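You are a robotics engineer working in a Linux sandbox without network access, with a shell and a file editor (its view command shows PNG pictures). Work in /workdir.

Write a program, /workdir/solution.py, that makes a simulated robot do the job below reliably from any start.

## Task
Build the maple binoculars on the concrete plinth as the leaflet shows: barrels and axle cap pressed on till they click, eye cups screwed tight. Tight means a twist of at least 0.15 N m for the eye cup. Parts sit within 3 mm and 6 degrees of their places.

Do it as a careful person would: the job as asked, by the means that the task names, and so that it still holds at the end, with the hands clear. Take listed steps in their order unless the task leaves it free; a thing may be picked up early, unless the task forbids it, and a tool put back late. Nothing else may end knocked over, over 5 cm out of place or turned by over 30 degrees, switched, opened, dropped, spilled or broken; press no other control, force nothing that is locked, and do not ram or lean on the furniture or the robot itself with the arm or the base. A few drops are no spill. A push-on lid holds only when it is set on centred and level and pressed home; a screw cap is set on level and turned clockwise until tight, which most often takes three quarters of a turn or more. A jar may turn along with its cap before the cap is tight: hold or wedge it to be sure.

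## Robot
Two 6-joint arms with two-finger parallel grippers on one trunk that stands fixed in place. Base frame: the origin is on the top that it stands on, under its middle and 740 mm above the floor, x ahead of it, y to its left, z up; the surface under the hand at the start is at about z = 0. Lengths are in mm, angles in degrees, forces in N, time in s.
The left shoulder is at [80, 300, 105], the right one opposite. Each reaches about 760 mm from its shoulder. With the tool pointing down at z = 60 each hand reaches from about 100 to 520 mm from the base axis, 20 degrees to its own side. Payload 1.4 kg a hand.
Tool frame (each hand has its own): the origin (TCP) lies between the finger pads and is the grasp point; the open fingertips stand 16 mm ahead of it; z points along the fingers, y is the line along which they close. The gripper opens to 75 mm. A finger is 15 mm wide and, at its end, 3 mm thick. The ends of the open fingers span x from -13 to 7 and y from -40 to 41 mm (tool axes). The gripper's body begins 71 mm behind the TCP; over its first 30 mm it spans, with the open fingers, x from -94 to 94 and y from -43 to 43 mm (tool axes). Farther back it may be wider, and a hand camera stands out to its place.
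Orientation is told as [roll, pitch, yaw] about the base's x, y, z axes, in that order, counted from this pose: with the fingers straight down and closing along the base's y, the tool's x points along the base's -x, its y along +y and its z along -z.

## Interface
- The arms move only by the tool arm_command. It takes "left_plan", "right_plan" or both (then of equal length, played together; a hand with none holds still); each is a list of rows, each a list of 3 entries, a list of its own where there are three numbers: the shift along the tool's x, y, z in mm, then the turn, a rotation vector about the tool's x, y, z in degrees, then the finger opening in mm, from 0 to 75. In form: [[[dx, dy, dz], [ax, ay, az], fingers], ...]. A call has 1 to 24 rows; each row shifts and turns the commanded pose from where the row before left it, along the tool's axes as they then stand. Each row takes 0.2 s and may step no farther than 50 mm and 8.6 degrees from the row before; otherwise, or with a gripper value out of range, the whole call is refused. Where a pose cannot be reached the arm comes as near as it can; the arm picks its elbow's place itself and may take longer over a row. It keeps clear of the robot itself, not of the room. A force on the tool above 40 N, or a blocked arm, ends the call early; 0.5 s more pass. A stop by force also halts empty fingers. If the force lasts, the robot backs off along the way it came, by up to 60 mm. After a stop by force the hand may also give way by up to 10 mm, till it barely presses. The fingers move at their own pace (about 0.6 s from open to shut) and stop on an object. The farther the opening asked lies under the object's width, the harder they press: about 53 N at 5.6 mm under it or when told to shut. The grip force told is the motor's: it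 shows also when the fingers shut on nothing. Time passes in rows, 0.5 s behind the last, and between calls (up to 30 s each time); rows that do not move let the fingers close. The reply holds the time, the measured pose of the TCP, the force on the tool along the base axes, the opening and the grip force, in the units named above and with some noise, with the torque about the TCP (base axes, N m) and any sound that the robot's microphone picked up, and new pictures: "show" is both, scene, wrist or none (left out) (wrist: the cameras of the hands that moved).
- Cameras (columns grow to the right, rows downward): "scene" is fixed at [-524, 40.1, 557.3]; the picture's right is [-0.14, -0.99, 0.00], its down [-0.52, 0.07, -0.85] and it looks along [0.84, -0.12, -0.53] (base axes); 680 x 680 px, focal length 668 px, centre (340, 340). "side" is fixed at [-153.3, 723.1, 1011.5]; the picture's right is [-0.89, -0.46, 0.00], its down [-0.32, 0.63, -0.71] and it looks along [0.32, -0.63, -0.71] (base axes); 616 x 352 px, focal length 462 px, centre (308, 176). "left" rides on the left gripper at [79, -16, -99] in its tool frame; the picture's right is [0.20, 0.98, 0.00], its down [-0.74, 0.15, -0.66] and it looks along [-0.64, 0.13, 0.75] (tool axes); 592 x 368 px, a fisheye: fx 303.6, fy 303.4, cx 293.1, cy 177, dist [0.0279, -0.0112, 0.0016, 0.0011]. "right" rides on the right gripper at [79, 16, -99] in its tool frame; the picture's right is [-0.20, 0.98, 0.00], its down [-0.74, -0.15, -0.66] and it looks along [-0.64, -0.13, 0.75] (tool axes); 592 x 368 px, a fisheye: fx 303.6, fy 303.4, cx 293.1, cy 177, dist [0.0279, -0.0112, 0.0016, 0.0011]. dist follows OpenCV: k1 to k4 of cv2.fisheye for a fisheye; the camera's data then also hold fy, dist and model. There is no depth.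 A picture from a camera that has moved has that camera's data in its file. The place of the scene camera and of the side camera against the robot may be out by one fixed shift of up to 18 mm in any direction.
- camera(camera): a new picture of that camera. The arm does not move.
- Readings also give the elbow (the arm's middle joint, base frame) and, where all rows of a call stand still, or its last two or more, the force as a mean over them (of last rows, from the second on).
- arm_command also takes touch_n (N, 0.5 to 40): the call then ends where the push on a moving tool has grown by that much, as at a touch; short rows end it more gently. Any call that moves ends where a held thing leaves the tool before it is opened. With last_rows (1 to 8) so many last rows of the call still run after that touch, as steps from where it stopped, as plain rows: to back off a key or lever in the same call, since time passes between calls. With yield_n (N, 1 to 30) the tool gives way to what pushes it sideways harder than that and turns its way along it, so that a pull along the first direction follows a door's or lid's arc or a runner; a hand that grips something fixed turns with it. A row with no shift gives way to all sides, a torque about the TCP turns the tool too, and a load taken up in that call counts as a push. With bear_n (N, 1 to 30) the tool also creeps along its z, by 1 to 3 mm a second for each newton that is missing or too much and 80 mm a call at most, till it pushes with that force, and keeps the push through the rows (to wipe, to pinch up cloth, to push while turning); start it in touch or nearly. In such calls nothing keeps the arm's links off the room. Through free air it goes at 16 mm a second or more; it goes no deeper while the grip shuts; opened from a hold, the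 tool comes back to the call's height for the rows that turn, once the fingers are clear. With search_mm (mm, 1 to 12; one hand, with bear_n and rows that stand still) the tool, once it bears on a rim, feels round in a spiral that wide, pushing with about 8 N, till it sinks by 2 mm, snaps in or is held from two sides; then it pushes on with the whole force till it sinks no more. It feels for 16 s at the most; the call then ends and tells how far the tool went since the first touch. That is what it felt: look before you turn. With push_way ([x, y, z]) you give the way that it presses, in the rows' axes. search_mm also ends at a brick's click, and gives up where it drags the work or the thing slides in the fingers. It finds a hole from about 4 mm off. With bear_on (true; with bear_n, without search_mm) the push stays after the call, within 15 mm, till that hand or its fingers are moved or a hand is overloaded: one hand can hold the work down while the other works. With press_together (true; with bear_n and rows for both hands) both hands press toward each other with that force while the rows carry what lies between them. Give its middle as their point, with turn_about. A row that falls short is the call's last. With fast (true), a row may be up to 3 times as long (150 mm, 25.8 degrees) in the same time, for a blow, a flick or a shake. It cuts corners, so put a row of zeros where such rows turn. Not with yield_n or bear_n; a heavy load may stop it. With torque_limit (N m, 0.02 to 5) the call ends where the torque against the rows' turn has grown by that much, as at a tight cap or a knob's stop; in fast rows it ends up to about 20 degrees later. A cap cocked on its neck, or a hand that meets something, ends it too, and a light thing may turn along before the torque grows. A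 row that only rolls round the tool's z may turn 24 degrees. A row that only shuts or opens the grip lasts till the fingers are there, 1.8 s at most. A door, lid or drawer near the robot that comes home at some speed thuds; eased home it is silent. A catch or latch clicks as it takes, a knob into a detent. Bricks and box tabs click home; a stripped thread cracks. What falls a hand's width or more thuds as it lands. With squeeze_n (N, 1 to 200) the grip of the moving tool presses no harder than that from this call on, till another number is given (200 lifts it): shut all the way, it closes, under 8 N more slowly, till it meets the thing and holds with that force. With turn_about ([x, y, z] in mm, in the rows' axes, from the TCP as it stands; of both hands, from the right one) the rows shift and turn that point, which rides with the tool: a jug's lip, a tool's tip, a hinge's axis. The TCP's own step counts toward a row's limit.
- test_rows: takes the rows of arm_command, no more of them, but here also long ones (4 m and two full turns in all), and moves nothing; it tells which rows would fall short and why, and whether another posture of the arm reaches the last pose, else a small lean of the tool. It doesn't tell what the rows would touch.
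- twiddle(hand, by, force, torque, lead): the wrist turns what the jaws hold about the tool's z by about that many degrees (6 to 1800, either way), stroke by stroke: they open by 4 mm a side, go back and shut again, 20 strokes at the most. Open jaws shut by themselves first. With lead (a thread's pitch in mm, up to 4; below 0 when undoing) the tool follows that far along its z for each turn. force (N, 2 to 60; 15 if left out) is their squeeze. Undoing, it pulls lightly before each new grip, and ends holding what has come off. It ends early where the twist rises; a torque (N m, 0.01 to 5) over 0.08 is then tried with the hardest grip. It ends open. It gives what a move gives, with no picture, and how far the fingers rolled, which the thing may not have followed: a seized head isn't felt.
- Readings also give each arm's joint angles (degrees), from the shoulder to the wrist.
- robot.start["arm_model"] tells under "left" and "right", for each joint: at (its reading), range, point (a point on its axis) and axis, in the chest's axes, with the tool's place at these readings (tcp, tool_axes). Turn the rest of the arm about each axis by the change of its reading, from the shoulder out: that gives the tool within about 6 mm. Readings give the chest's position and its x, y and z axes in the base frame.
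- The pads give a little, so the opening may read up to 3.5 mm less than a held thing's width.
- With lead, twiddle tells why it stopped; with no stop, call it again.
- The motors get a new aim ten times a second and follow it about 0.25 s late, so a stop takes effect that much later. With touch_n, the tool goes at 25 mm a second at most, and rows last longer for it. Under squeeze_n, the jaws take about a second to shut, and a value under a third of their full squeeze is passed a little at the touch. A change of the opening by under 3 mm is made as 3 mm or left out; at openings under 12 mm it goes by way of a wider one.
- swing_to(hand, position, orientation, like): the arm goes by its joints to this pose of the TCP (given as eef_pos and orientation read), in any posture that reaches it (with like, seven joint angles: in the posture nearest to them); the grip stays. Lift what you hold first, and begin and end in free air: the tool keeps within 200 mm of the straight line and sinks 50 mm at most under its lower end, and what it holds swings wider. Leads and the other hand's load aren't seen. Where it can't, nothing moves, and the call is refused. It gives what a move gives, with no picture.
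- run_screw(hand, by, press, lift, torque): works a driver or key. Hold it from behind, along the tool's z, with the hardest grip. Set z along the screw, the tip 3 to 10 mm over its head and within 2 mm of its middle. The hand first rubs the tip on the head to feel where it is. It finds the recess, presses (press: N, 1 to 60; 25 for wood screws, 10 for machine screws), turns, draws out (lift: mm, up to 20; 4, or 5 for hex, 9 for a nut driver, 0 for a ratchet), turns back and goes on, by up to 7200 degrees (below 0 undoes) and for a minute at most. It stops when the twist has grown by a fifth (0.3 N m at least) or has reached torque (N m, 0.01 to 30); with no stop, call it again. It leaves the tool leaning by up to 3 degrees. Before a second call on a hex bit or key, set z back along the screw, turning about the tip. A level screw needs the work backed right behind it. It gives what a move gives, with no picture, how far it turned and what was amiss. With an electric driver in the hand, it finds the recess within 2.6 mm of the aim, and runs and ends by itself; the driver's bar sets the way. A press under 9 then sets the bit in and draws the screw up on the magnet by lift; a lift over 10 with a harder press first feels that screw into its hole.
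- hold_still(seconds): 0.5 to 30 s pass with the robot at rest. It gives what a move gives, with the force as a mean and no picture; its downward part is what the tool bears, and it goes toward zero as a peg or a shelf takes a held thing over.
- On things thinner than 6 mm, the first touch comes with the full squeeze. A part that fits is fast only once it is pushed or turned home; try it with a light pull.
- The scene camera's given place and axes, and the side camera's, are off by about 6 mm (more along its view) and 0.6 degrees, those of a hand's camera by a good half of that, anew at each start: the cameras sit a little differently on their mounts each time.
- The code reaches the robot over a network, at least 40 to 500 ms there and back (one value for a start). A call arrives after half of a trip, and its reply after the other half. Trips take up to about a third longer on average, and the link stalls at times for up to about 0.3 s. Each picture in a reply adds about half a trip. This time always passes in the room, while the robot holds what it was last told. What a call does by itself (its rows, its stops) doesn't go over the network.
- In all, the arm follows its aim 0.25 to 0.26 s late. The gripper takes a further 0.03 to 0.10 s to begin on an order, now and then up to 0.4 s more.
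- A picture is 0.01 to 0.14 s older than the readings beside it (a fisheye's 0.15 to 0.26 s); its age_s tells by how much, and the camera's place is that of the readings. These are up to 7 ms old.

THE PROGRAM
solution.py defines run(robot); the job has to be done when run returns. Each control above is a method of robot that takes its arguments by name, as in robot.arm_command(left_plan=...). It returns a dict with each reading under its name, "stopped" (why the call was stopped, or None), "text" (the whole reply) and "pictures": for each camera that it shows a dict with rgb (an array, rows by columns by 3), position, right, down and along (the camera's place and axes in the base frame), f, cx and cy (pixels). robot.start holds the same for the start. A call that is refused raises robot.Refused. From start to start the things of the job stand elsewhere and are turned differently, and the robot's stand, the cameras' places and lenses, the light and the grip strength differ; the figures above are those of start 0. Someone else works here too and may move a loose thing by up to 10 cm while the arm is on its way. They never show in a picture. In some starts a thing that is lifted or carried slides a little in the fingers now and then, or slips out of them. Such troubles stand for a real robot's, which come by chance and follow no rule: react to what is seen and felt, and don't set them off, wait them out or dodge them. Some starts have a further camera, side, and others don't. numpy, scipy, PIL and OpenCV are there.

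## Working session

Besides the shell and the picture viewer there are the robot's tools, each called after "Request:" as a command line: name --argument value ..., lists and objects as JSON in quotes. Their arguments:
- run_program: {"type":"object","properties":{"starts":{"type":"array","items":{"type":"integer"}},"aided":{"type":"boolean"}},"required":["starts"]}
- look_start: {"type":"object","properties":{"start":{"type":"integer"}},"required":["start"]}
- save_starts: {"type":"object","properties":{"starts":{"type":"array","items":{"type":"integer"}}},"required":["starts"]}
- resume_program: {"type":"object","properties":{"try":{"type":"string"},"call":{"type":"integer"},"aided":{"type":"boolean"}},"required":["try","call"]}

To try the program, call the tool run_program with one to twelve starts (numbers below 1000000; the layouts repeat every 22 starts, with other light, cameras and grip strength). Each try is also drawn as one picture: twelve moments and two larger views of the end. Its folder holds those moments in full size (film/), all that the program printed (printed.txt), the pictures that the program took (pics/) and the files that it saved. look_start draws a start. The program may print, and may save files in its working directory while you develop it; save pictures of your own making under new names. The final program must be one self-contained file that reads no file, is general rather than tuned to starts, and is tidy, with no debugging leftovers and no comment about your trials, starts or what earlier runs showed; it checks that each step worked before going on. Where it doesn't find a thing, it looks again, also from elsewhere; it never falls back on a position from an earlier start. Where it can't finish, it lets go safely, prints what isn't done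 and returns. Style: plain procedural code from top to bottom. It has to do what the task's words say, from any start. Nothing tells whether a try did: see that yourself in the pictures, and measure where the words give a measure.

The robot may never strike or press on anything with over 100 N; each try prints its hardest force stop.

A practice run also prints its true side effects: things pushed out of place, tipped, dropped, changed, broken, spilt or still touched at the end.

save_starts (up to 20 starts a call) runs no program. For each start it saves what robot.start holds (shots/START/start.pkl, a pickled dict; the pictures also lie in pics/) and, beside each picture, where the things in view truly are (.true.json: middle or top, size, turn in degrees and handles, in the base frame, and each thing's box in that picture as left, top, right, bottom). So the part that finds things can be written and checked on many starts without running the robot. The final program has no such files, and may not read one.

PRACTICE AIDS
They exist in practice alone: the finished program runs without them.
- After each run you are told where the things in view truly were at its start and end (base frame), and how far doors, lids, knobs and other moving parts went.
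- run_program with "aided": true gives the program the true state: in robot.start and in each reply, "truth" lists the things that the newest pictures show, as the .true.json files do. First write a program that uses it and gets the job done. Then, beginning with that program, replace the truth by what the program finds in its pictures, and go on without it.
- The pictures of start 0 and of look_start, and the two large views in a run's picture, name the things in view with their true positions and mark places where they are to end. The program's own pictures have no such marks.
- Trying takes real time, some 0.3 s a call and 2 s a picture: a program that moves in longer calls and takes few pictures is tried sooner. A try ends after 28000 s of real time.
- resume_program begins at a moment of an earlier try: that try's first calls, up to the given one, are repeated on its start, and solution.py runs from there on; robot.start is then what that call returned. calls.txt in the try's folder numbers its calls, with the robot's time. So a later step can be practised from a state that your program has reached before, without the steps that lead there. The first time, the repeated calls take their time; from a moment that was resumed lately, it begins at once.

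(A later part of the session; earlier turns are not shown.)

```bash
cd /workdir; ls; wc -l src/*; cat src/8_build.py
```

```text
build.py
dev
kin0.py
mp.py
pics
runs
shots
solution.py
src
start0
t.py
tl.py
v
   241 src/1_base.py
   154 src/2_arm.py
   437 src/3_see.py
   157 src/4_find.py
   336 src/5_move.py
   258 src/6_survey.py
   276 src/7_hand.py
   532 src/8_build.py
   144 src/9_run.py
  2535 total


# ---------------------------------------------------------------- the leaflet

def leaflet_steps(plinth):
    """The steps in their order. Sides count from the plinth's label: -1 is left, 1 is right.

    A part goes over or into its guides (a step, and x and z of the guide's top) till it lies on its bed.
    """
    steps = []

    def step(name, guides, bed, level, side=0):
        steps.append(Record(name=name, guides=guides, bed=bed, level=level, side=side, number=len(steps),
                            meant=None, part=None, done=False))
        return steps[-1]

    base, sides = Record(part=plinth), (-1, 1)
    hoods = {side: step("lens hood", [(base, side * BARREL_X, 32)], base, 22) for side in sides}
    for side in sides:
        step("lens", [(hoods[side], 0, 33)], hoods[side], 25.7)
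    pegs = {side: (step("barrel", [(hoods[side], 0, 33)], hoods[side], 25.7), 0, 75) for side in sides}
    bridge = step("bridge", [pegs[-1], pegs[1]], pegs[-1][0], 52)
    pins = {side: (step("prism housing", [pegs[side]], bridge, 10, side), 20, 78) for side in sides}
    yoke = step("yoke", [pins[-1], pins[1]], pins[-1][0], 32)
    focus = step("focus ring", [(bridge, 0, 74)], yoke, 11)
    dioptre = step("dioptre ring", [pins[1]], yoke, 11)
    step("axle cap", [(bridge, 0, 74)], focus, 13)
    left = step("long eyepiece", [pins[-1]], yoke, 11)
    right = step("short eyepiece", [pins[1]], dioptre, 12)
    step("eye cup", [pins[-1]], left, 26)
    step("eye cup", [pins[1]], right, 14)
    return steps


def standing(step):
    return step.part.pose if step.part else seat(step)[0]


def seat(step):
    """Where a step's part belongs, as the parts under it now stand, and how far above that it meets its guides."""
    tops = np.array([apply(standing(guide), np.array([x, 0, z])) for guide, x, z in step.guides])
    bed = standing(step.bed)
    facing = heading(tops[1] - tops[0]) if len(tops) > 1 else heading(bed[:, 0]) + 180 * (step.side > 0)
    level = (bed @ [*apply(inv(bed), tops.mean(0))[:2], step.level, 1])[2]
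    return shift(*tops.mean(0)[:2], level) @ turn(2, facing), tops[:, 2].max() - level


def spins(form, spacing=360):
    """The turns about its own axis that leave a part looking alike."""
    return turn(2, np.arange(0, 360, form.period or spacing))


DROP = {"lens": 3}  # let go this far above the seat, as the fingers cannot follow
THREAD = {"eye cup": 3.7}  # rests this far above the seat till it is screwed down
PRESSED = ("barrel", "axle cap")
HOVER = 4.5
SWAY = [0.3, 0.3, 0.02, 0.05, 0.05, 0.1]  # how a guide may move from one picture to the next
PLAY = 0.65  # between a part and its guide


def grip_for(step, part, pose):
    """The best way to take a part from this pose straight to its seat, once the steps before are done; or None."""
    if lies(pose):
        return None
    before = [other for other in job.steps[:step.number] if not other.part]
    gone = [other for other in job.parts if not other.built and other.name in {s.name for s in before} - {step.name}]
    job.planned = [fixture(SHAPES[other.name], seat(other)[0]) for other in before]
    place, depth = seat(step)
    goals = shift(z=DROP.get(part.name, 0)) @ place @ spins(part.form, 20)
    grip = best_grip(part, holds(part, pose, gone), goals, depth + 3, gone)
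    job.planned = []
    return grip


# ---------------------------------------------------------------- moving a part to where it can be taken

def spots(part, arms):
    """Free places on the table for a part, the handiest for these arms first."""
    room = free_room(part) - part.form.size * 0.75
    radii = [norm(CELLS - arm.base[:3, 3], axis=1) for arm in job.arms.values()]
    mover = np.min([norm(CELLS - arm.base[:3, 3], axis=1) for arm in arms], 0)
    plinth = named("plinth")[0]
    builder = radii[np.argmin([norm(plinth.pose[:3, 3] - arm.base[:3, 3]) for arm in job.arms.values()])]
    cost = 150 / np.clip(room, 1, 60) + ((mover - 340) / 150) ** 2 + ((builder - 320) / 150) ** 2
    cost += 3 * np.exp(-distance_to(plinth.form.layers, apply(inv(plinth.pose), CELLS)) / 60)
    cost[(room < 15) | (CELLS[:, 0] < 20)] = np.inf
    while np.isfinite(cost.min()):
        spot = CELLS[cost.argmin()]
        cost[norm(CELLS - spot, axis=1) < 35] = np.inf
        yield spot


def set_downs(part, spot, leaning):
    """The poses in which a part may be let go to stand on a spot. One that was lying may be left leaning."""
    if leaning:
        return np.array([touch_down(part, shift(*spot) @ turn(2, yaw) @ turn(1, lean))
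                         for yaw in ALL_ROUND[::2] for lean in (0, 14, 28)])
    return shift(*spot) @ turn(2, job.random.uniform(0, 360, 1) if part.form.period else ALL_ROUND)


def best_move(step, part):
    """The grip that moves a part, standing it up if it lies, to where it is easily taken to its seat; or None."""
    def standing_on(spot):
        grip = best_grip(part, ways, set_downs(part, spot, lies(part.pose)), 10)
        return grip, grip and grip_for(step, part, grip.goal if part.form.period else shift(*spot))

    def lying_on(spot):
        grip = best_grip(part, ways, lying_pose(part.form, *spot[:2], job.random.uniform(0, 360))[None], 10)
        return grip, grip and best_grip(part, holds(part, grip.goal), set_downs(part, spot, True), 10)

    ways, options = holds(part, part.pose), []
    if not ways:
        return None
    for attempt in (standing_on, lying_on) if lies(part.pose) else (standing_on,):
        for spot in itertools.islice(spots(part, [way.arm for way in ways]), 24):
            grip, onward = attempt(spot)
            if onward:
                grip.cost, grip.onward_cost = grip.cost + onward.cost, onward.cost
                options.append(grip)
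            if len(options) == 4:
                break
        if options:
            break
    return cheapest(options)


def tracks(part, middle):
    """Shifts along the table that take a part into easier reach or freer room, each with its gain, the best first."""
    shifts = np.vstack([turn(2, ALL_ROUND)[:, :3, 0] * length for length in (35, 65)])
    places = middle + np.linspace(0, 1, 5)[:, None, None] * shifts
    cells = np.round((places - CELLS[0]) / CELL).astype(int)
    room = free_room(part).reshape(MAP_SHAPE)[cells[..., 0], cells[..., 1]] - 0.75 * part.form.size
    radius = np.min([norm(places - arm.base[:3, 3], axis=-1) for arm in job.arms.values()], 0)
    cost = np.maximum(np.abs(radius - 380) - 120, 0) / 2 - np.minimum(room, 40) / 4
    gains = cost[0] - cost[-1] - np.maximum(np.minimum(room[0], 5) - room.min(0), 0)
    return [(gains[i], shifts[i]) for i in np.argsort(-gains) if gains[i] > 4]


# How far behind a part's edge and how far below its top the fingertips may go to push it, and the cost of that.
HOOKS = np.array([(7, -1, 10), (11, 1, 6), (16, 3, 2), (16, 7, 0)])


def hook_behind(arm, part, edge, track):
    """The easiest pose of the shut fingers behind a point of a part's upper edge, to draw it along a track."""
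    hooks, tilts, rolls = grid(range(len(HOOKS)), (0, 20, 35, 48, 54, 58, 61), (-105, -90, 0, 90, 105)).T
    behind, below, cost = HOOKS[hooks.astype(int)].T
    tools = pointing(heading(edge - arm.base[:3, 3]), tilts) @ turn(2, rolls)
    behind = behind + 6 * np.abs(tools[:, :3, 0] @ unit(track))
    tools[:, :3, 3] = edge - np.outer(behind, unit(track)) - np.outer(below, UP)
    tools = tools @ shift(z=-6) @ inv(PINCH)
    apart = distance_to(part.form.layers, apply(inv(part.pose) @ tools, arm.balls[:, :3])) - arm.balls[:, 3]
    cost = np.where(apart.min(1) > 0, cost + 27 + tilts / 15 + wariness(tools), np.inf)
    for share in (0, 0.5, 1):
        fine = np.isfinite(cost)
        cost[fine] += hand_cost(arm, shift(*share * track) @ tools[fine], 0, ignore=[part]) / 2
    return Record(part=part, arm=arm, tool=inv(part.pose) @ tools[cost.argmin()], track=track, cost=cost.min())


def best_push(part):
    """The best way to push a part to where it is easier to grip; or None."""
    body = apply(part.pose, np.vstack(part.form.body))
    middle = np.r_[body[:, :2].mean(0), min(body[:, 2].max(), 50)]
    sides, options = ConvexHull(body[:, :2]).equations, []
    for gain, track in tracks(part, middle):
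        if options and cheapest(options).cost < 30 - gain:
            break
        way = unit(track)
        facing = np.maximum(-sides[:, :2] @ way[:2], 0.01)
        for aside in (0, -0.3, 0.3) if part.form.period else (0,):
            point = middle + aside * part.form.size * np.cross(UP, way)
            depths = -(sides[:, :2] @ point[:2] + sides[:, 2]) / facing
            for arm in job.arms.values() if depths.min() > 0 and facing[depths.argmin()] > 0.75 else []:
                push = hook_behind(arm, part, point - depths.min() * way, track)
                push.cost += 10 * abs(aside) + 20 * (1 - facing[depths.argmin()]) - gain
                options += [push] if np.isfinite(push.cost) else []
    return cheapest(options)


def push_along(push):
    """Hooks the shut fingers behind a part and draws it along the table. It has to be looked for afterwards."""
    arm, part = push.arm, push.part
    job.tried.append(part.pose @ push.tool)

    def over(height):
        return shift(z=height) @ part.pose @ push.tool @ PINCH

    take_over(arm)
    arm.opening = 0.0
    travel(arm, way_to(arm, over(8))[0])
    sight(arm, part)
    free_move(arm, way_to(arm, over(8)))
    sight(arm, part)
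    drive(arm, straight(arm, over(8)))
    settle(arm, PINCH, over(8), weighing(np.eye(4), [2, 2, 3, 3, 3, 4]), 3)
    down = straight(arm, over(0), 2)
    path = np.vstack([down, down[-1:], down[-1:], glide(arm, down[-1], PINCH, shift(*push.track + 12 * unit(push.track)) @ over(0), 4)])
    forces = np.clip(np.arange(len(path)) - len(down) + 1, 0, 2)
    command(arm, [aim + strain_for(arm, joints, force) for aim, joints, force in zip(leading(arm, path)[0], path, forces)])
    job.last_place = part.pose[:3, 3] + push.track
    job.dropped.add(part.name)
    forget(part)
    leave(arm)


CRAMPED = 26  # a way to carry or push a part that costs more than this is likely to fail


def easing(step, part, ignore=None):
    """The best way to carry a part to a better place, else to push it, were a neighbour not there; or None."""
    parts = job.parts
    job.parts = [other for other in parts if other is not ignore]
    try:
        move = best_move(step, part)
        return move if move and move.cost < CRAMPED else cheapest([move, best_push(part)])
    finally:
        job.parts = parts


def move_nearer(step, part):
    """Moves a part that cannot be taken straight to its seat, or first a part that is in its way. Tells whether it could."""
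    move = easing(step, part)
    for other in sorted(job.parts, key=lambda other: norm((other.pose - part.pose)[:3, 3]))[1:4]:
        later = [later for later in job.steps if later.name == other.name and not later.part]
        if later and not other.built and (not move or move.part is part and move.cost > CRAMPED):
            freed = easing(step, part, other)
            if freed and (not move or freed.cost < move.cost - 8):
                move = best_move(later[0], other) or move
    if move and "track" in vars(move):
        push_along(move)
    elif move:
        pick(move)
        put_down(move.arm)
    return bool(move)


def set_aside(arm):
    """Puts the held part back on the table: standing on a handy spot, else where it was taken, else lying."""
    part = held_by(arm)
    way = Record(arm=arm, tools=inv(in_hand(part))[None], cost=np.zeros(1), width=part.width)
    places = list(itertools.islice(spots(part, [arm]), 24))
    choices = [shift(*spot) @ turn(2, ALL_ROUND) for spot in places]
    if norm(touch_down(part, part.taken_from) - part.taken_from) < 5:
        choices.append(part.taken_from[None])
    for spot in places if part.form.lying else []:
        choices.append(np.vstack([lying_pose(part.form, *spot[:2], yaw) @ spins(part.form, 30) for yaw in ALL_ROUND[::2]]))
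    for poses in choices:
        grip = best_grip(part, [way], poses, 10)
        if grip:
            part.planned = grip.goal @ grip.tool
            return put_down(arm)
    raise Trouble(f"there is no place to put the {part.name} down")


# ---------------------------------------------------------------- putting a part on

def best_spin(arm, step):
    """How to turn the held part about its axis so that the hand has the most room at the seat."""
    part = held_by(arm)
    (place, depth), options = seat(step), spins(part.form, 10)
    tools = shift(z=DROP.get(part.name, 0)) @ place @ options @ inv(in_hand(part))
    cost = hand_cost(arm, tools, part.width + 10, depth + 3)
    planned = np.array([norm(rotvec(tool @ inv(part.planned))) for tool in tools])
    return options[np.argmin(np.minimum(cost, 50) + planned / 30)]


def off_seat(part, step):
    """How a part stands against its seat: x, y and z in the seat's axes, and its turn about the vertical."""
    pose = inv(seat(step)[0]) @ world_pose(part)
    return np.r_[pose[:3, 3], wrap(heading(pose[:, 0]), part.form.period) if part.form.period else 0]


def by_seat(step, spin, offset):
    """The pose that stands against the seat by such an offset."""
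    return seat(step)[0] @ shift(*offset[:3]) @ turn(2, offset[3]) @ spin


def level_out(arm, goal):
    """Takes the held part to a pose, minding its slant more than its place."""
    part = held_by(arm)
    free_move(arm, straight(arm, goal))
    settle(arm, in_hand(part), goal, weighing(np.eye(4), [1.5, 1.5, 2, 0.7, 0.7, 1 if part.form.period else 6]))


def bring_over(arm, step):
    """Carries the held part to just above its guides. Gives its turn about its axis."""
    part, spin = held_by(arm), best_spin(arm, step)

    def over(height):
        return by_seat(step, spin, [0, 0, seat(step)[1] + height, 0])

    travel(arm, way_to(arm, over(HOVER))[0])
    check_hold(arm)
    free_move(arm, way_to(arm, over(HOVER)))
    check_hold(arm)
    level_out(arm, over(HOVER))
    return spin


def shoulder_sweep(arm, point):
    """How the shoulder shifts and turns the hand at this point for each mm that it raises it."""
    sweep = jacobian(chain(true_base(arm), posture(arm)), point)[:, 1]
    return sweep / sweep[2]


def dip(arm, distance):
    """Lowers the held part by the shoulder alone, which stirs no other joint."""
    start = posture(arm)
    rate = jacobian(chain(true_base(arm), start), world_pose(held_by(arm))[:3, 3])[2, 1]
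    drive(arm, np.linspace(start, start - np.eye(6)[1] * distance / rate, 4)[1:])


def line_up(arm, step, spin, offset):
    """Holds the part so that a dip takes it through this offset. Gives the offset that it will truly pass."""
    part, allowed = held_by(arm), slant(world_pose(held_by(arm))) + 2.5
    tolerances = [0.25, 0.25, 1.5, 3, 3, {0: 8, 180: 0.3, 360: 0.8}[part.form.period]]
    for attempt in range(9):
        for guide, _, _ in step.guides:
            add_doubt(guide.part, SWAY)
        check_hold(arm)
        entry = by_seat(step, spin, offset)
        sweep = shoulder_sweep(arm, entry[:3, 3])
        weights = weighing(np.eye(4), tolerances) @ (np.eye(6) - np.outer(sweep * [1, 1, 0, 1, 1, 1], np.eye(6)[2]))
        goal = nudge(entry, sweep * HOVER)
        if norm(weights @ gap(world_pose(part), goal)) < 1.2 + 0.1 * attempt:
            break
        if slant(world_pose(part)) > allowed:
            level_out(arm, shift(z=3) @ goal)
            allowed = slant(world_pose(part)) + 2.5
        else:
            settle(arm, in_hand(part), goal, weights * 0.8, 2)
    now = off_seat(part, step)
    return now - (now[2] - offset[2]) * np.r_[sweep[:3] @ seat(step)[0][:3, :3], 0]


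def engage(arm, step, spin):
    """Tries the held part on its guides till it goes in. Gives the offset at which it did.

    A picture leaves the part's place in doubt, most of all along the line of sight. That doubt is kept as a cloud
    of possible errors, which each blocked try thins out by where and how high it was blocked.
    """
    part = held_by(arm)
    place, depth = seat(step)
    sight_line = unit(place[:3, 3] + depth * UP - (tool_pose(arm) @ mount(arm))[:3, 3]) @ place[:3, :3]
    errors = job.random.normal(size=(2000, 4)) * [0.35, 0.35, 0.3, 0.3]
    errors += np.outer(job.random.normal(size=2000), np.r_[sight_line, 0])
    errors[::4] *= 2.5
    belief = np.ones(len(errors))
    span = part.form.layers[0].x1 * (len(step.guides) > 1)
    entered = -2 if step.name in THREAD else -3

    def fits(offsets):
        miss = offsets[..., None, :] + errors
        return 1 / (1 + (np.hypot(miss[..., 0], np.abs(miss[..., 1]) + span * DEG * np.abs(miss[..., 3])) / PLAY) ** 6)

    for _ in range(7):
        options = -errors[job.random.choice(len(errors), 150, p=belief / belief.sum())] * [1, 1, 1, span > 0]
        wanted = options[np.argmax(fits(options) @ belief)] + [0, 0, depth, 0]
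        offset = line_up(arm, step, spin, wanted)
        if norm((offset - wanted)[:2]) > 1.5:
            continue
        for _ in range(3):
            before = off_seat(part, step)[2] - depth
            dip(arm, max(before, 0) + 5)
            height = off_seat(part, step)[2] - depth
            if height < entered or before - height < 1 or height > 0:
                break
        if press_home(arm) if step.name in PRESSED else height < entered:
            return offset
        belief *= (1.02 - fits(offset)) * (0.03 + np.exp(-0.5 * ((height + errors[:, 2]) / 0.8) ** 2))
        dip(arm, min(off_seat(part, step)[2] - depth, 0) - HOVER - 1.5)
    raise Trouble(f"the {part.name} does not go on")


def slide_home(arm, step, spin, offset):
    """Lowers the part down its guides, and jiggles it where it catches."""
    part, goal = held_by(arm), DROP.get(step.name, 0)
    for attempt in range(10):
        jiggle = job.random.normal(size=4) * [1, 1, 0, 2] * (attempt > 1)
        depth = max(goal - 2, off_seat(part, step)[2] - (40 if attempt == 0 else 8))
        drive(arm, straight(arm, by_seat(step, spin, np.r_[offset[:2], depth, offset[3]] + jiggle), 3))
        if off_seat(part, step)[2] < goal + 1.2:
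            return
    raise Trouble(f"the {part.name} sticks on its way down")


def strain_for(arm, joints, force):
    """How far the commands have to lead the joints for the hand to bear down with this force."""
    poses = chain(true_base(arm), joints)
    return -force * jacobian(poses, (poses[6] @ lead_point(arm))[:3, 3])[2] / DEG / 1000 / STIFFNESS


def press_home(arm):
    """Presses the held part straight down, harder and harder, unless it slides off. Tells whether it has clicked."""
    joints, start, job.heard = posture(arm), world_pose(held_by(arm)), ""
    rest = rest_aim(arm, joints) + friction(arm, joints) * (JOINTS == 1)
    for low, high in ((0, 10), (10, 17), (17, 23), (23, 29), (29, 35)):
        command(arm, [rest + strain_for(arm, joints, force) for force in np.linspace(low, high, 5)[1:]])
        if job.heard or arm.aim is None or norm(gap(start, world_pose(held_by(arm)))[:2]) > 4:
            break
    relax(arm)
    return "snap" in job.heard or "click" in job.heard


SETTLING = [0.7, 0.7, 1, 0.7, 0.7, 1.5]  # how a part may come to rest on its guides


def resting(step):
    return shift(z=THREAD.get(step.name, 0)) @ seat(step)[0]


def find_on_guides(arm, step, part):
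    """Looks at what height a part has come to rest on its guides. Gives the share of its edges that are seen."""
    part.built = True
    view = look(arm)
    part.built = False
    if part.number in view.seen and view.seen[part.number].share > 0.7:
        return view.seen[part.number].share

    def fit_at(height):
        part.pose = shift(z=height) @ resting(step)
        reset_doubt(part, np.multiply(SETTLING, 1.5))
        return try_part(view, part) or Record(share=0)

    fit = fit_at(max(np.arange(0, seat(step)[1] + 3, 3), key=lambda height: fit_at(height).share - 0.2 * (height > 0)))
    if fit.share > 0.5:
        use_fit(view, part, fit)
    return fit.share


def count_as_built(step, part):
    if off_seat(part, step)[2] > THREAD.get(step.name, 0) + 2.5 or slant(part.pose) > 5:
        raise Trouble(f"the {part.name} has stuck above its seat")
    part.built, step.part = True, part


def put_on(arm, step):
    part = held_by(arm)
    spin = bring_over(arm, step)
    offset = engage(arm, step, spin)
    if step.name not in PRESSED and step.name not in THREAD:
        slide_home(arm, step, spin, offset)
    let_go(arm, resting(step), SETTLING)
    leave(arm)
    find_on_guides(arm, step, part)
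    count_as_built(step, part)


# ---------------------------------------------------------------- screwing

STROKE_STEP = 5  # degrees for a row
TIGHT = 0.5  # N m as read, of which up to 0.2 is the joints' friction


def turning_poses(part, yaws, tilt):
    """Tool poses round an upright part's axis."""
    return shift(*part.pose[:3, 3]) @ site_tools(SITES[part.name][0], np.asarray(yaws), tilt)


def best_stroke(part):
    """The arm, tilt and yaws, in clockwise order, of the longest easy turn about a part's axis."""
    yaws, options = np.arange(540, -180, -STROKE_STEP), []
    for arm, tilt in itertools.product(job.arms.values(), range(10, 40, 5)):
        cost = hand_cost(arm, turning_poses(part, yaws[:len(yaws) // 2], tilt), SITES[part.name][0].width + 12, ignore=[part])
        for count in (7, 11, 15, 19):
            worst = np.lib.stride_tricks.sliding_window_view(np.tile(cost, 2), count).max(1)
            first = worst.argmin()
            options.append(Record(arm=arm, tilt=tilt, yaws=yaws[first:first + count],
                                  cost=worst[first] + 100 / count + tilt / 5 + (arm is not job.working)))
    if not np.isfinite(cheapest(options).cost):
        raise Trouble(f"there is no room to turn the {part.name}")
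    return cheapest(options)


def turn_through(arm, path):
    """Turns the gripped part, bearing down lightly, and row by row once it resists. Tells whether it is tight."""
    aims = [aim + strain_for(arm, joints, 4) for aim, joints in zip(leading(arm, path)[0], path)]
    command(arm, aims, torque_limit=0.15)
    twists = [0, 0]
    for aim in aims[norm(path - posture(arm), axis=1).argmin() + 1:] if arm.aim is None else []:
        twists.append(command(arm, [aim, aim])[arm.name + "_wrist_torque"][2])
        if arm.aim is None:
            set_fingers(arm, 45)
            raise Trouble(f"the {arm.name} arm was stopped as it turned")
        if twists[-1] > TIGHT or min(twists[-3:]) > 0.7 * TIGHT:
            return True
    return False


def untwist(arm, part):
    """Turns a tight part back a little. That takes no torque: what it sits on returns to the middle of its play."""
    axis = shift(*part.pose[:3, 3])
    drive(arm, straight(arm, axis @ turn(2, 5) @ inv(axis) @ tool_pose(arm) @ PINCH))


def screw_tight(step):
    """Turns a step's part clockwise, stroke by stroke, till it is tight on its seat."""
    part = step.part
    stroke = best_stroke(part)
    arm, width = stroke.arm, SITES[part.name][0].width

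    def postures():
        return solve(true_base(arm), turning_poses(part, stroke.yaws, stroke.tilt))

    def start():
        return turning_poses(part, stroke.yaws[0], stroke.tilt) @ PINCH

    take_over(arm)
    arm.opening = width + 12
    travel(arm, way_to(arm, start(), [part])[0])
    look(arm)
    free_move(arm, way_to(arm, start(), [part]))
    look(arm)
    free_move(arm, straight(arm, start()))
    for _ in range(60):
        add_doubt(part, [0.3, 0.3, 0.4, 0.1, 0.1, 0])
        look(arm)
        settle(arm, PINCH, start(), weighing(turn(2, stroke.yaws[0]), [1, 0.7, 1.2, 1.5, 1.5, 4]))
        set_fingers(arm, 0)
        gripped = width - 6 < arm.width < width + 2
        tight = gripped and turn_through(arm, postures()[1:])
        if tight:
            untwist(arm, part)
        set_fingers(arm, width + 12)
        if not gripped:
            raise Trouble(f"the grip on the {part.name} has failed")
        if tight:
            break
        free_move(arm, postures()[norm(postures() - posture(arm), axis=1).argmin()::-1])
    leave(arm)
    look(arm)
    if not tight or off_seat(part, step)[2] > 2:
        raise Trouble(f"the {part.name} is not tight on its seat")
```

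```bash
cd /workdir; cat src/9_run.py; cat src/7_hand.py
```

```text
# ---------------------------------------------------------------- the job

MOST_PARTS = 20


def begin(robot):
    start = robot.start
    vars(job).clear()
    vars(job).update(robot=robot, arms={}, parts=[], leaflet=[], planned=[], dropped=set(), table_colour={}, working=None,
                     walls=np.array([[1.0, 0, -2000]]), surveyed=False, steps=[], tried=[],
                     last_grip=np.eye(4), last_place=None,
                     heard="", mishaps=(Trouble, robot.Refused, ValueError, IndexError, TypeError),
                     doubt=np.zeros((2 * ERRORS + 6 * MOST_PARTS,) * 2), random=np.random.default_rng(0))
    job.fixtures = [fixture(POST, shift()), fixture(POLE, shift(z=55) @ turn(1, -19))]
    for i, (name, y) in enumerate((("right", -300), ("left", 300))):
        model = start["arm_model"][name]
        left, _, right = np.linalg.svd(np.array(model["tool_axes"]).T)
        tool = shift(*model["tcp"]) @ shift(z=105.1)
        tool[:3, :3] = left @ right
        camera = inv(tool) @ picture_pose(start["pictures"][name])
        arm = Record(name=name, base=shift(60, y), mount=camera, balls=hand_balls(camera[:3, 3]),
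                     slot=slice(ERRORS * i, ERRORS * (i + 1)), error=ERROR_MEAN.copy(), lead=LEAD_MEAN.copy(),
                     lead_doubt=np.diag(LEAD_SPREAD.ravel() ** 2), kick=np.array([KICK, KICK]),
                     aim=None, rows=0, read=np.zeros(6), told=np.zeros(6), opening=75.0)
        set_doubt(arm.slot, ERROR_SPREAD)
        job.arms[name] = arm
        job.fixtures.append(fixture(ARM_BASE, arm.base))
    take_readings(start)
    for arm in job.arms.values():
        arm.view = new_view(start["pictures"][arm.name], arm.name)


def loose(step):
    return [part for part in named(step.name) if not part.built]


def over_seat(step, point):
    return point is not None and norm(point[:2] - seat(step)[0][:2, 3]) < 20


def prepare(step):
    """Stands a step's part up or moves it, before the work is tall. Tells whether there is no more to do for now."""
    parts = [part for part in loose(step) if all(part is not other.meant for other in job.steps[:step.number])]
    grip = cheapest(grip_for(step, part, part.pose) for part in parts)
    step.meant = grip and grip.part
    return bool(grip) or not move_nearer(step, parts[-1])


def carry_out(step):
    """Does the next thing towards a step. Tells whether the step is done."""
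    if not step.part:
        parts = [part for part in loose(step) if over_seat(step, part.pose[:3, 3])] or loose(step)
        grip = cheapest(grip_for(step, part, part.pose) for part in parts)
        if not grip:
            if not any(move_nearer(step, part) for part in parts):
                raise Trouble(f"the {step.name} cannot be got at")
            return False
        move = grip.cost > 10 and best_move(step, grip.part)
        if move and move.onward_cost < grip.cost - 3:
            pick(move)
            put_down(move.arm)
            return False
        pick(grip)
        put_on(grip.arm, step)
    if step.name in THREAD:
        screw_tight(step)
    step.done = True
    return True


def free_hand():
    """Takes the working hand clear and puts down what it holds."""
    arm = job.working
    if arm:
        leave(arm)
        if held_by(arm):
            check_hold(arm)
            set_aside(arm)


def find_lost():
    """Looks for a part that has got away: on its guides if it was lost over them, and on the table."""
    step = next(step for step in job.steps if not step.part)
    if step.name in lacking() and over_seat(step, job.last_place):
        part = add_part(step.name, resting(step))
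        reset_doubt(part, SETTLING)
        if find_on_guides(job.working, step, part) < 0.65:
            forget(part)
        elif step.name not in PRESSED:
            count_as_built(step, part)
    search([], job.last_place)
    if lacking():
        raise Trouble("not found: " + ", ".join(lacking()))


def persist(action, step):
    """Repeats an action till it is done, and sets things straight after each trouble."""
    troubles, upset = 0, False
    for _ in range(30):
        try:
            if upset:
                free_hand()
            upset = False
            if lacking():
                find_lost()
            if action(step):
                return
        except job.mishaps as trouble:
            print(f"Trying again: {trouble}.")
            job.tried.append(job.last_grip)
            troubles, upset = troubles + 1, True
            if troubles == 12:
                break
    raise Trouble("too many tries have failed")


def finish():
    """Puts down what is held, takes the hands clear, and tells how far the job has got."""
    for _ in range(3):
        try:
            free_hand()
            for arm in job.arms.values():
                park(arm)
            break
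        except job.mishaps as trouble:
            print(f"The hands are not clear yet: {trouble}.")
    undone = [step.name for step in job.steps if not step.done] if job.steps else ["all steps"]
    print("Not done: " + ", ".join(undone) + "." if undone else "The binoculars are built.")


def run(robot):
    begin(robot)
    try:
        survey()
        job.steps = leaflet_steps(named("plinth")[0])
        for step in job.steps:
            persist(prepare, step)
        for step in job.steps:
            persist(carry_out, step)
    except job.mishaps as trouble:
        print(f"Stopping: {trouble}.")
    finish()


# ---------------------------------------------------------------- ways to hold a part

ALL_ROUND = np.arange(0, 360, 15)
TILTS = (-42, -36, -30, -24, -12, 0, 10, 17, 25, 35, 40, 44, 49, 55, 60)


def site(width, tips, x=0, yaws=ALL_ROUND, cost=0):
    """A place to grip an upright part: its width there, the fingertips' height, and the ways the hand may face."""
    return Record(width=width, tips=tips, x=x, yaws=yaws, cost=cost)


SITES = {
    "lens hood": [site(56, 13)],
    "lens": [site(41, 6.5)],
    "barrel": [site(15.8, 55)],
    "bridge": [site(42, 2, yaws=(0, 180)), site(6.6, 35, cost=4)],
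    "prism housing": [site(48, 10, yaws=(0, 180)), site(6.6, 38, x=20, cost=4)],
    "yoke": [site(30.2, 2, x=x, yaws=(0, 180), cost=abs(x) / 8) for x in (0, -14, 14, -29, 29)],
    "focus ring": [site(26.4, 2.5)],
    "dioptre ring": [site(26.4, 2.5)],
    "axle cap": [site(16.2, 3)],
    "long eyepiece": [site(24.2, 8)],
    "short eyepiece": [site(24.2, 3)],
    "eye cup": [site(31, 8)],
}


def lies(pose):
    return slant(pose) > 45


def lying_pose(form, x, y, yaw):
    return shift(x, y, form.lying[1]) @ turn(2, yaw) @ turn(1, form.lying[0])


def site_tools(place, yaws, tilts):
    """Tool poses, in the part's axes, with the lowest corner of the fingertips at the site's height."""
    tools = shift(place.x) @ pointing(yaws, tilts) @ inv(PINCH)
    tools[..., 2, 3] += place.tips + 6 * np.cos(tilts * DEG) + 6.3 * np.abs(np.sin(tilts * DEG))
    return tools


def grips(part, pose):
    """The ways to grip a part that rests at this pose, in groups of one width: tool poses in the part's axes."""
    if lies(pose):
        rolls, yaws, tilts = grid((-30, -15, 0, 15, 30), (0, 180), np.arange(-40, 63, 6)).T
        z = 16 if part.name == "barrel" else part.form.height / 2
        level = inv(pose) @ shift(*apply(pose, z * UP)) @ turn(2, heading(pose[:, 2]))
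        width = -2 * side_distance(next(layer for layer in part.form.layers if layer.z1 > z), z * UP)
        return [Record(tools=turn(2, rolls) @ level @ pointing(yaws, tilts) @ inv(PINCH), width=width,
                       tilts=tilts, cost=(rolls / 20) ** 2)]
    groups = []
    for place in SITES[part.name]:
        yaws, tilts = grid(place.yaws, TILTS).T
        groups.append(Record(tools=site_tools(place, yaws, tilts), width=place.width, tilts=tilts,
                             cost=place.cost + ((tilts - 10) / 20) ** 2))
    return groups


def wide(width):
    return min(width + 18, 75)


def away(tools):
    """The direction in which the hand comes and goes."""
    return unit(UP - tools[..., :3, 2])


def hand_cost(arm, tools, opening, rise=0, ignore=()):
    """How awkward it is for the hand to stand at these poses, to leave them, and to come down on them by rise.

    At the top of the rise it may lean by a few degrees.
    """
    poses = np.stack([tools] * 4)
    poses[1:, :, 2, 3] += np.array([3, 3, 3 + rise])[:, None]
    poses[2, :, :3, 3] += 20 * away(tools)
    joints = solve(true_base(arm), poses)
    margins, room = slack(arm, joints), np.zeros(len(tools))
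    margin = (margins + np.array([0, 0, 4, 4])[:, None]).min(0)
    for stage in joints[1:4 if rise else 3]:
        fine = np.flatnonzero((margin > 2) & (room >= 0))
        if len(fine):
            clear = clearance(arm, stage[fine], opening, ignore, laden=False)
            room[fine] = np.where(clear < 3, -1, np.maximum(room[fine], 20 / np.maximum(clear, 3)))
    return np.where((margin > 2) & (room >= 0), room + 25 / np.maximum(margin, 2), np.inf)


def wariness(tools):
    """The extra cost of tool poses that are like those that have been tried before."""
    return sum(8 * np.exp(-norm((tools - tool)[:, :3] * [2, 2, 2, 0.03], axis=(1, 2))) for tool in job.tried)


def holds(part, pose, ignore=()):
    """The grips by which the arms can take a part from this pose, each with its cost."""
    found = []
    for arm, group in itertools.product(job.arms.values(), grips(part, pose)):
        tools = pose @ group.tools
        cost = group.cost + hand_cost(arm, tools, wide(group.width), ignore=[part, *ignore]) + wariness(tools)
        order = [i for i in np.argsort(cost) if np.isfinite(cost[i])]
        if not part.form.period and not lies(pose):
            order = list({group.tilts[i]: i for i in order[::-1]}.values())
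        if order:
            found.append(Record(arm=arm, tools=group.tools[order], cost=cost[order], width=group.width))
    return found


def cheapest(options):
    return min((option for option in options if option), key=lambda option: option.cost, default=None)


def best_grip(part, ways, goals, rise=0, ignore=()):
    """Of these ways to take a part, the easiest that also takes it to one of the goals; or None."""
    options = []
    for way in ways:
        tools = (goals[:, None] @ way.tools).reshape(-1, 4, 4)
        cost = hand_cost(way.arm, tools, way.width + 10, rise, [part, *ignore]).reshape(len(goals), -1) + way.cost
        cost += np.array([(slant(goal) / 15) ** 2 * (not lies(goal)) for goal in goals])[:, None]
        goal, tool = np.unravel_index(cost.argmin(), cost.shape)
        if np.isfinite(cost.min()):
            options.append(Record(part=part, arm=way.arm, tool=way.tools[tool], width=way.width, goal=goals[goal],
                                  cost=cost.min() + (way.arm is not job.working)))
    return cheapest(options)


# ---------------------------------------------------------------- taking and leaving

def in_hand(part):
    """A held part's pose in the tool's axes."""
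    return mount(part.holder) @ part.pose


def lead_point(arm):
    """The point of the hand that matters: the held part's origin, or the pinch of the fingers."""
    return in_hand(held_by(arm)) if held_by(arm) else PINCH


def straight(arm, goal, pace=4):
    """The postures that take the hand's lead point straight to a pose."""
    return glide(arm, posture(arm), lead_point(arm), goal, pace)


def way_off(arm, joints, ignore=()):
    """Postures that lead from these joints into free air, or as far as there is room."""
    tool = tool_pose(arm, joints)
    direction = UP if held_by(arm) else away(tool)
    path = glide(arm, joints, lead_point(arm), shift(*120 * direction) @ tool @ lead_point(arm), 10.1)
    room = clearance(arm, np.vstack([joints, path]), arm.opening, ignore, laden=False)
    free = (clearance(arm, path, arm.opening) > ROOM + 6) & (lowest(arm, path) > TALLEST_PART + 10)
    cramped = room[2:] < min(room[:2].min() - 1, 8)
    return path[:np.argmax(np.r_[free[:-1] | cramped, True]) + 1]


def way_to(arm, goal, ignore=()):
    """Postures that take the hand's lead point from free air to just short of a pose."""
    joints = solve(true_base(arm), goal @ inv(lead_point(arm)))
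    if slack(arm, joints) < -8:
        raise Trouble(f"the {arm.name} arm does not reach")
    return way_off(arm, glide(arm, joints, lead_point(arm), goal, 10)[-1], ignore)[::-1]


def leave(arm):
    """Takes the hand from where it has worked into free air."""
    free_move(arm, way_off(arm, posture(arm)))


def sight(arm, part, within_mm=12, close=False):
    """Looks at a part, which has to be where it is thought to be. From close by, its edges have to show."""
    before = part.pose
    job.last_place = before[:3, 3]
    view = look(arm, searching=True)
    if not known(part) or part.number not in view.seen and (
            close or colour_share(view, part, seen_pose(view, part), "table") > 0.15):
        forget(part)
        raise Trouble(f"the {part.name} is not where it was")
    if norm(gap(before, part.pose)[:3]) > within_mm:
        raise Trouble(f"the {part.name} has moved")


def weighing(axes, tolerances):
    """Weights for a miss, from tolerances along and about these axes."""
    return block_diag(axes[:3, :3].T, axes[:3, :3].T) / np.array(tolerances, float)[:, None]


def surround(grip):
    """Brings the open fingers round a part."""
    arm, part = grip.arm, grip.part
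    tool = part.pose @ grip.tool
    drive(arm, straight(arm, shift(z=1.5) @ tool @ PINCH))
    if settle(arm, PINCH, tool @ PINCH, weighing(turn(2, heading(tool[:, 1])), [1.5, 1.2, 0.9, 1.5, 1.2, 2])) > 4:
        raise Trouble(f"the hand does not get round the {part.name}")


def pick(grip):
    """Grips a part, measures how it sits in the hand, and lifts it."""
    arm, part = grip.arm, grip.part
    job.last_grip, part.taken_from = part.pose @ grip.tool, part.pose
    take_over(arm)
    arm.opening = wide(grip.width)
    travel(arm, way_to(arm, part.pose @ grip.tool @ PINCH, [part])[0])
    sight(arm, part)
    free_move(arm, way_to(arm, part.pose @ grip.tool @ PINCH, [part]))
    sight(arm, part, close=True)
    surround(grip)
    set_fingers(arm, 0)
    if not grip.width - 5 < arm.width < grip.width + 2:
        add_doubt(part, [5, 5, 0, 0, 0, 10])
        set_fingers(arm, wide(grip.width))
        raise Trouble(f"the grip on the {part.name} has failed")
    arm.opening = max(grip.width - 10, 0)
    tool = tool_pose(arm)
    part.pose = shift(*tool[:2, 1] * (tool[:3, 1] @ (tool - part.pose @ grip.tool)[:3, 3])) @ part.pose
    add_doubt(part, [1, 1, 0.1, 0.7, 0.7, 3])
    view = look(arm)
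    by_state = seen_by_state(view, part)
    doubt = by_state @ job.doubt @ by_state.T
    part.pose, part.holder, part.width, part.planned = seen_pose(view, part), arm, arm.width, grip.goal @ grip.tool
    set_doubt(part.slot, np.zeros(6))
    job.doubt[part.slot, part.slot] = doubt
    leave(arm)


def feel_hold(arm):
    """Makes sure that the part is still in the hand."""
    part = held_by(arm)
    if arm.width < part.width - 3:
        job.dropped.add(part.name)
        job.last_place = world_pose(part)[:3, 3]
        forget(part)
        raise Trouble(f"the {part.name} has slipped out")


def check_hold(arm):
    feel_hold(arm)
    look(arm)


def let_go(arm, pose, spreads):
    """Opens the hand. The part is expected to come to rest at this pose."""
    feel_hold(arm)
    part = held_by(arm)
    part.pose, part.holder = pose, None
    reset_doubt(part, spreads)
    set_fingers(arm, part.width + 12)


def touch_down(part, pose):
    """The pose lowered or raised till the part touches the table."""
    return shift(z=-apply(pose, part.form.skin)[:, 2].min()) @ pose


def put_down(arm):
    """Sets the held part on the table as planned. A part that leans a little rights itself."""
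    part = held_by(arm)

    def lowered():
        return touch_down(part, part.planned @ in_hand(part))

    travel(arm, way_to(arm, lowered())[0])
    check_hold(arm)
    free_move(arm, way_to(arm, lowered()))
    check_hold(arm)
    for _ in range(3):
        height = apply(world_pose(part), part.form.skin)[:, 2].min()
        if height > 0.7:
            drive(arm, straight(arm, shift(z=-height - 2) @ world_pose(part)))
    pose = world_pose(part)
    if lies(pose):
        rest = lying_pose(part.form, *pose[:2, 3], heading(pose[:, 2]))
    else:
        rest = shift(*pose[:2, 3]) @ turn(2, heading(pose[:, 0]))
    scatter = 3 + abs(slant(pose) - slant(rest)) / 3
    let_go(arm, rest, [scatter, scatter, 0.15, 0.15, 0.15, scatter])
    leave(arm)
    sight(arm, part, 30)
```

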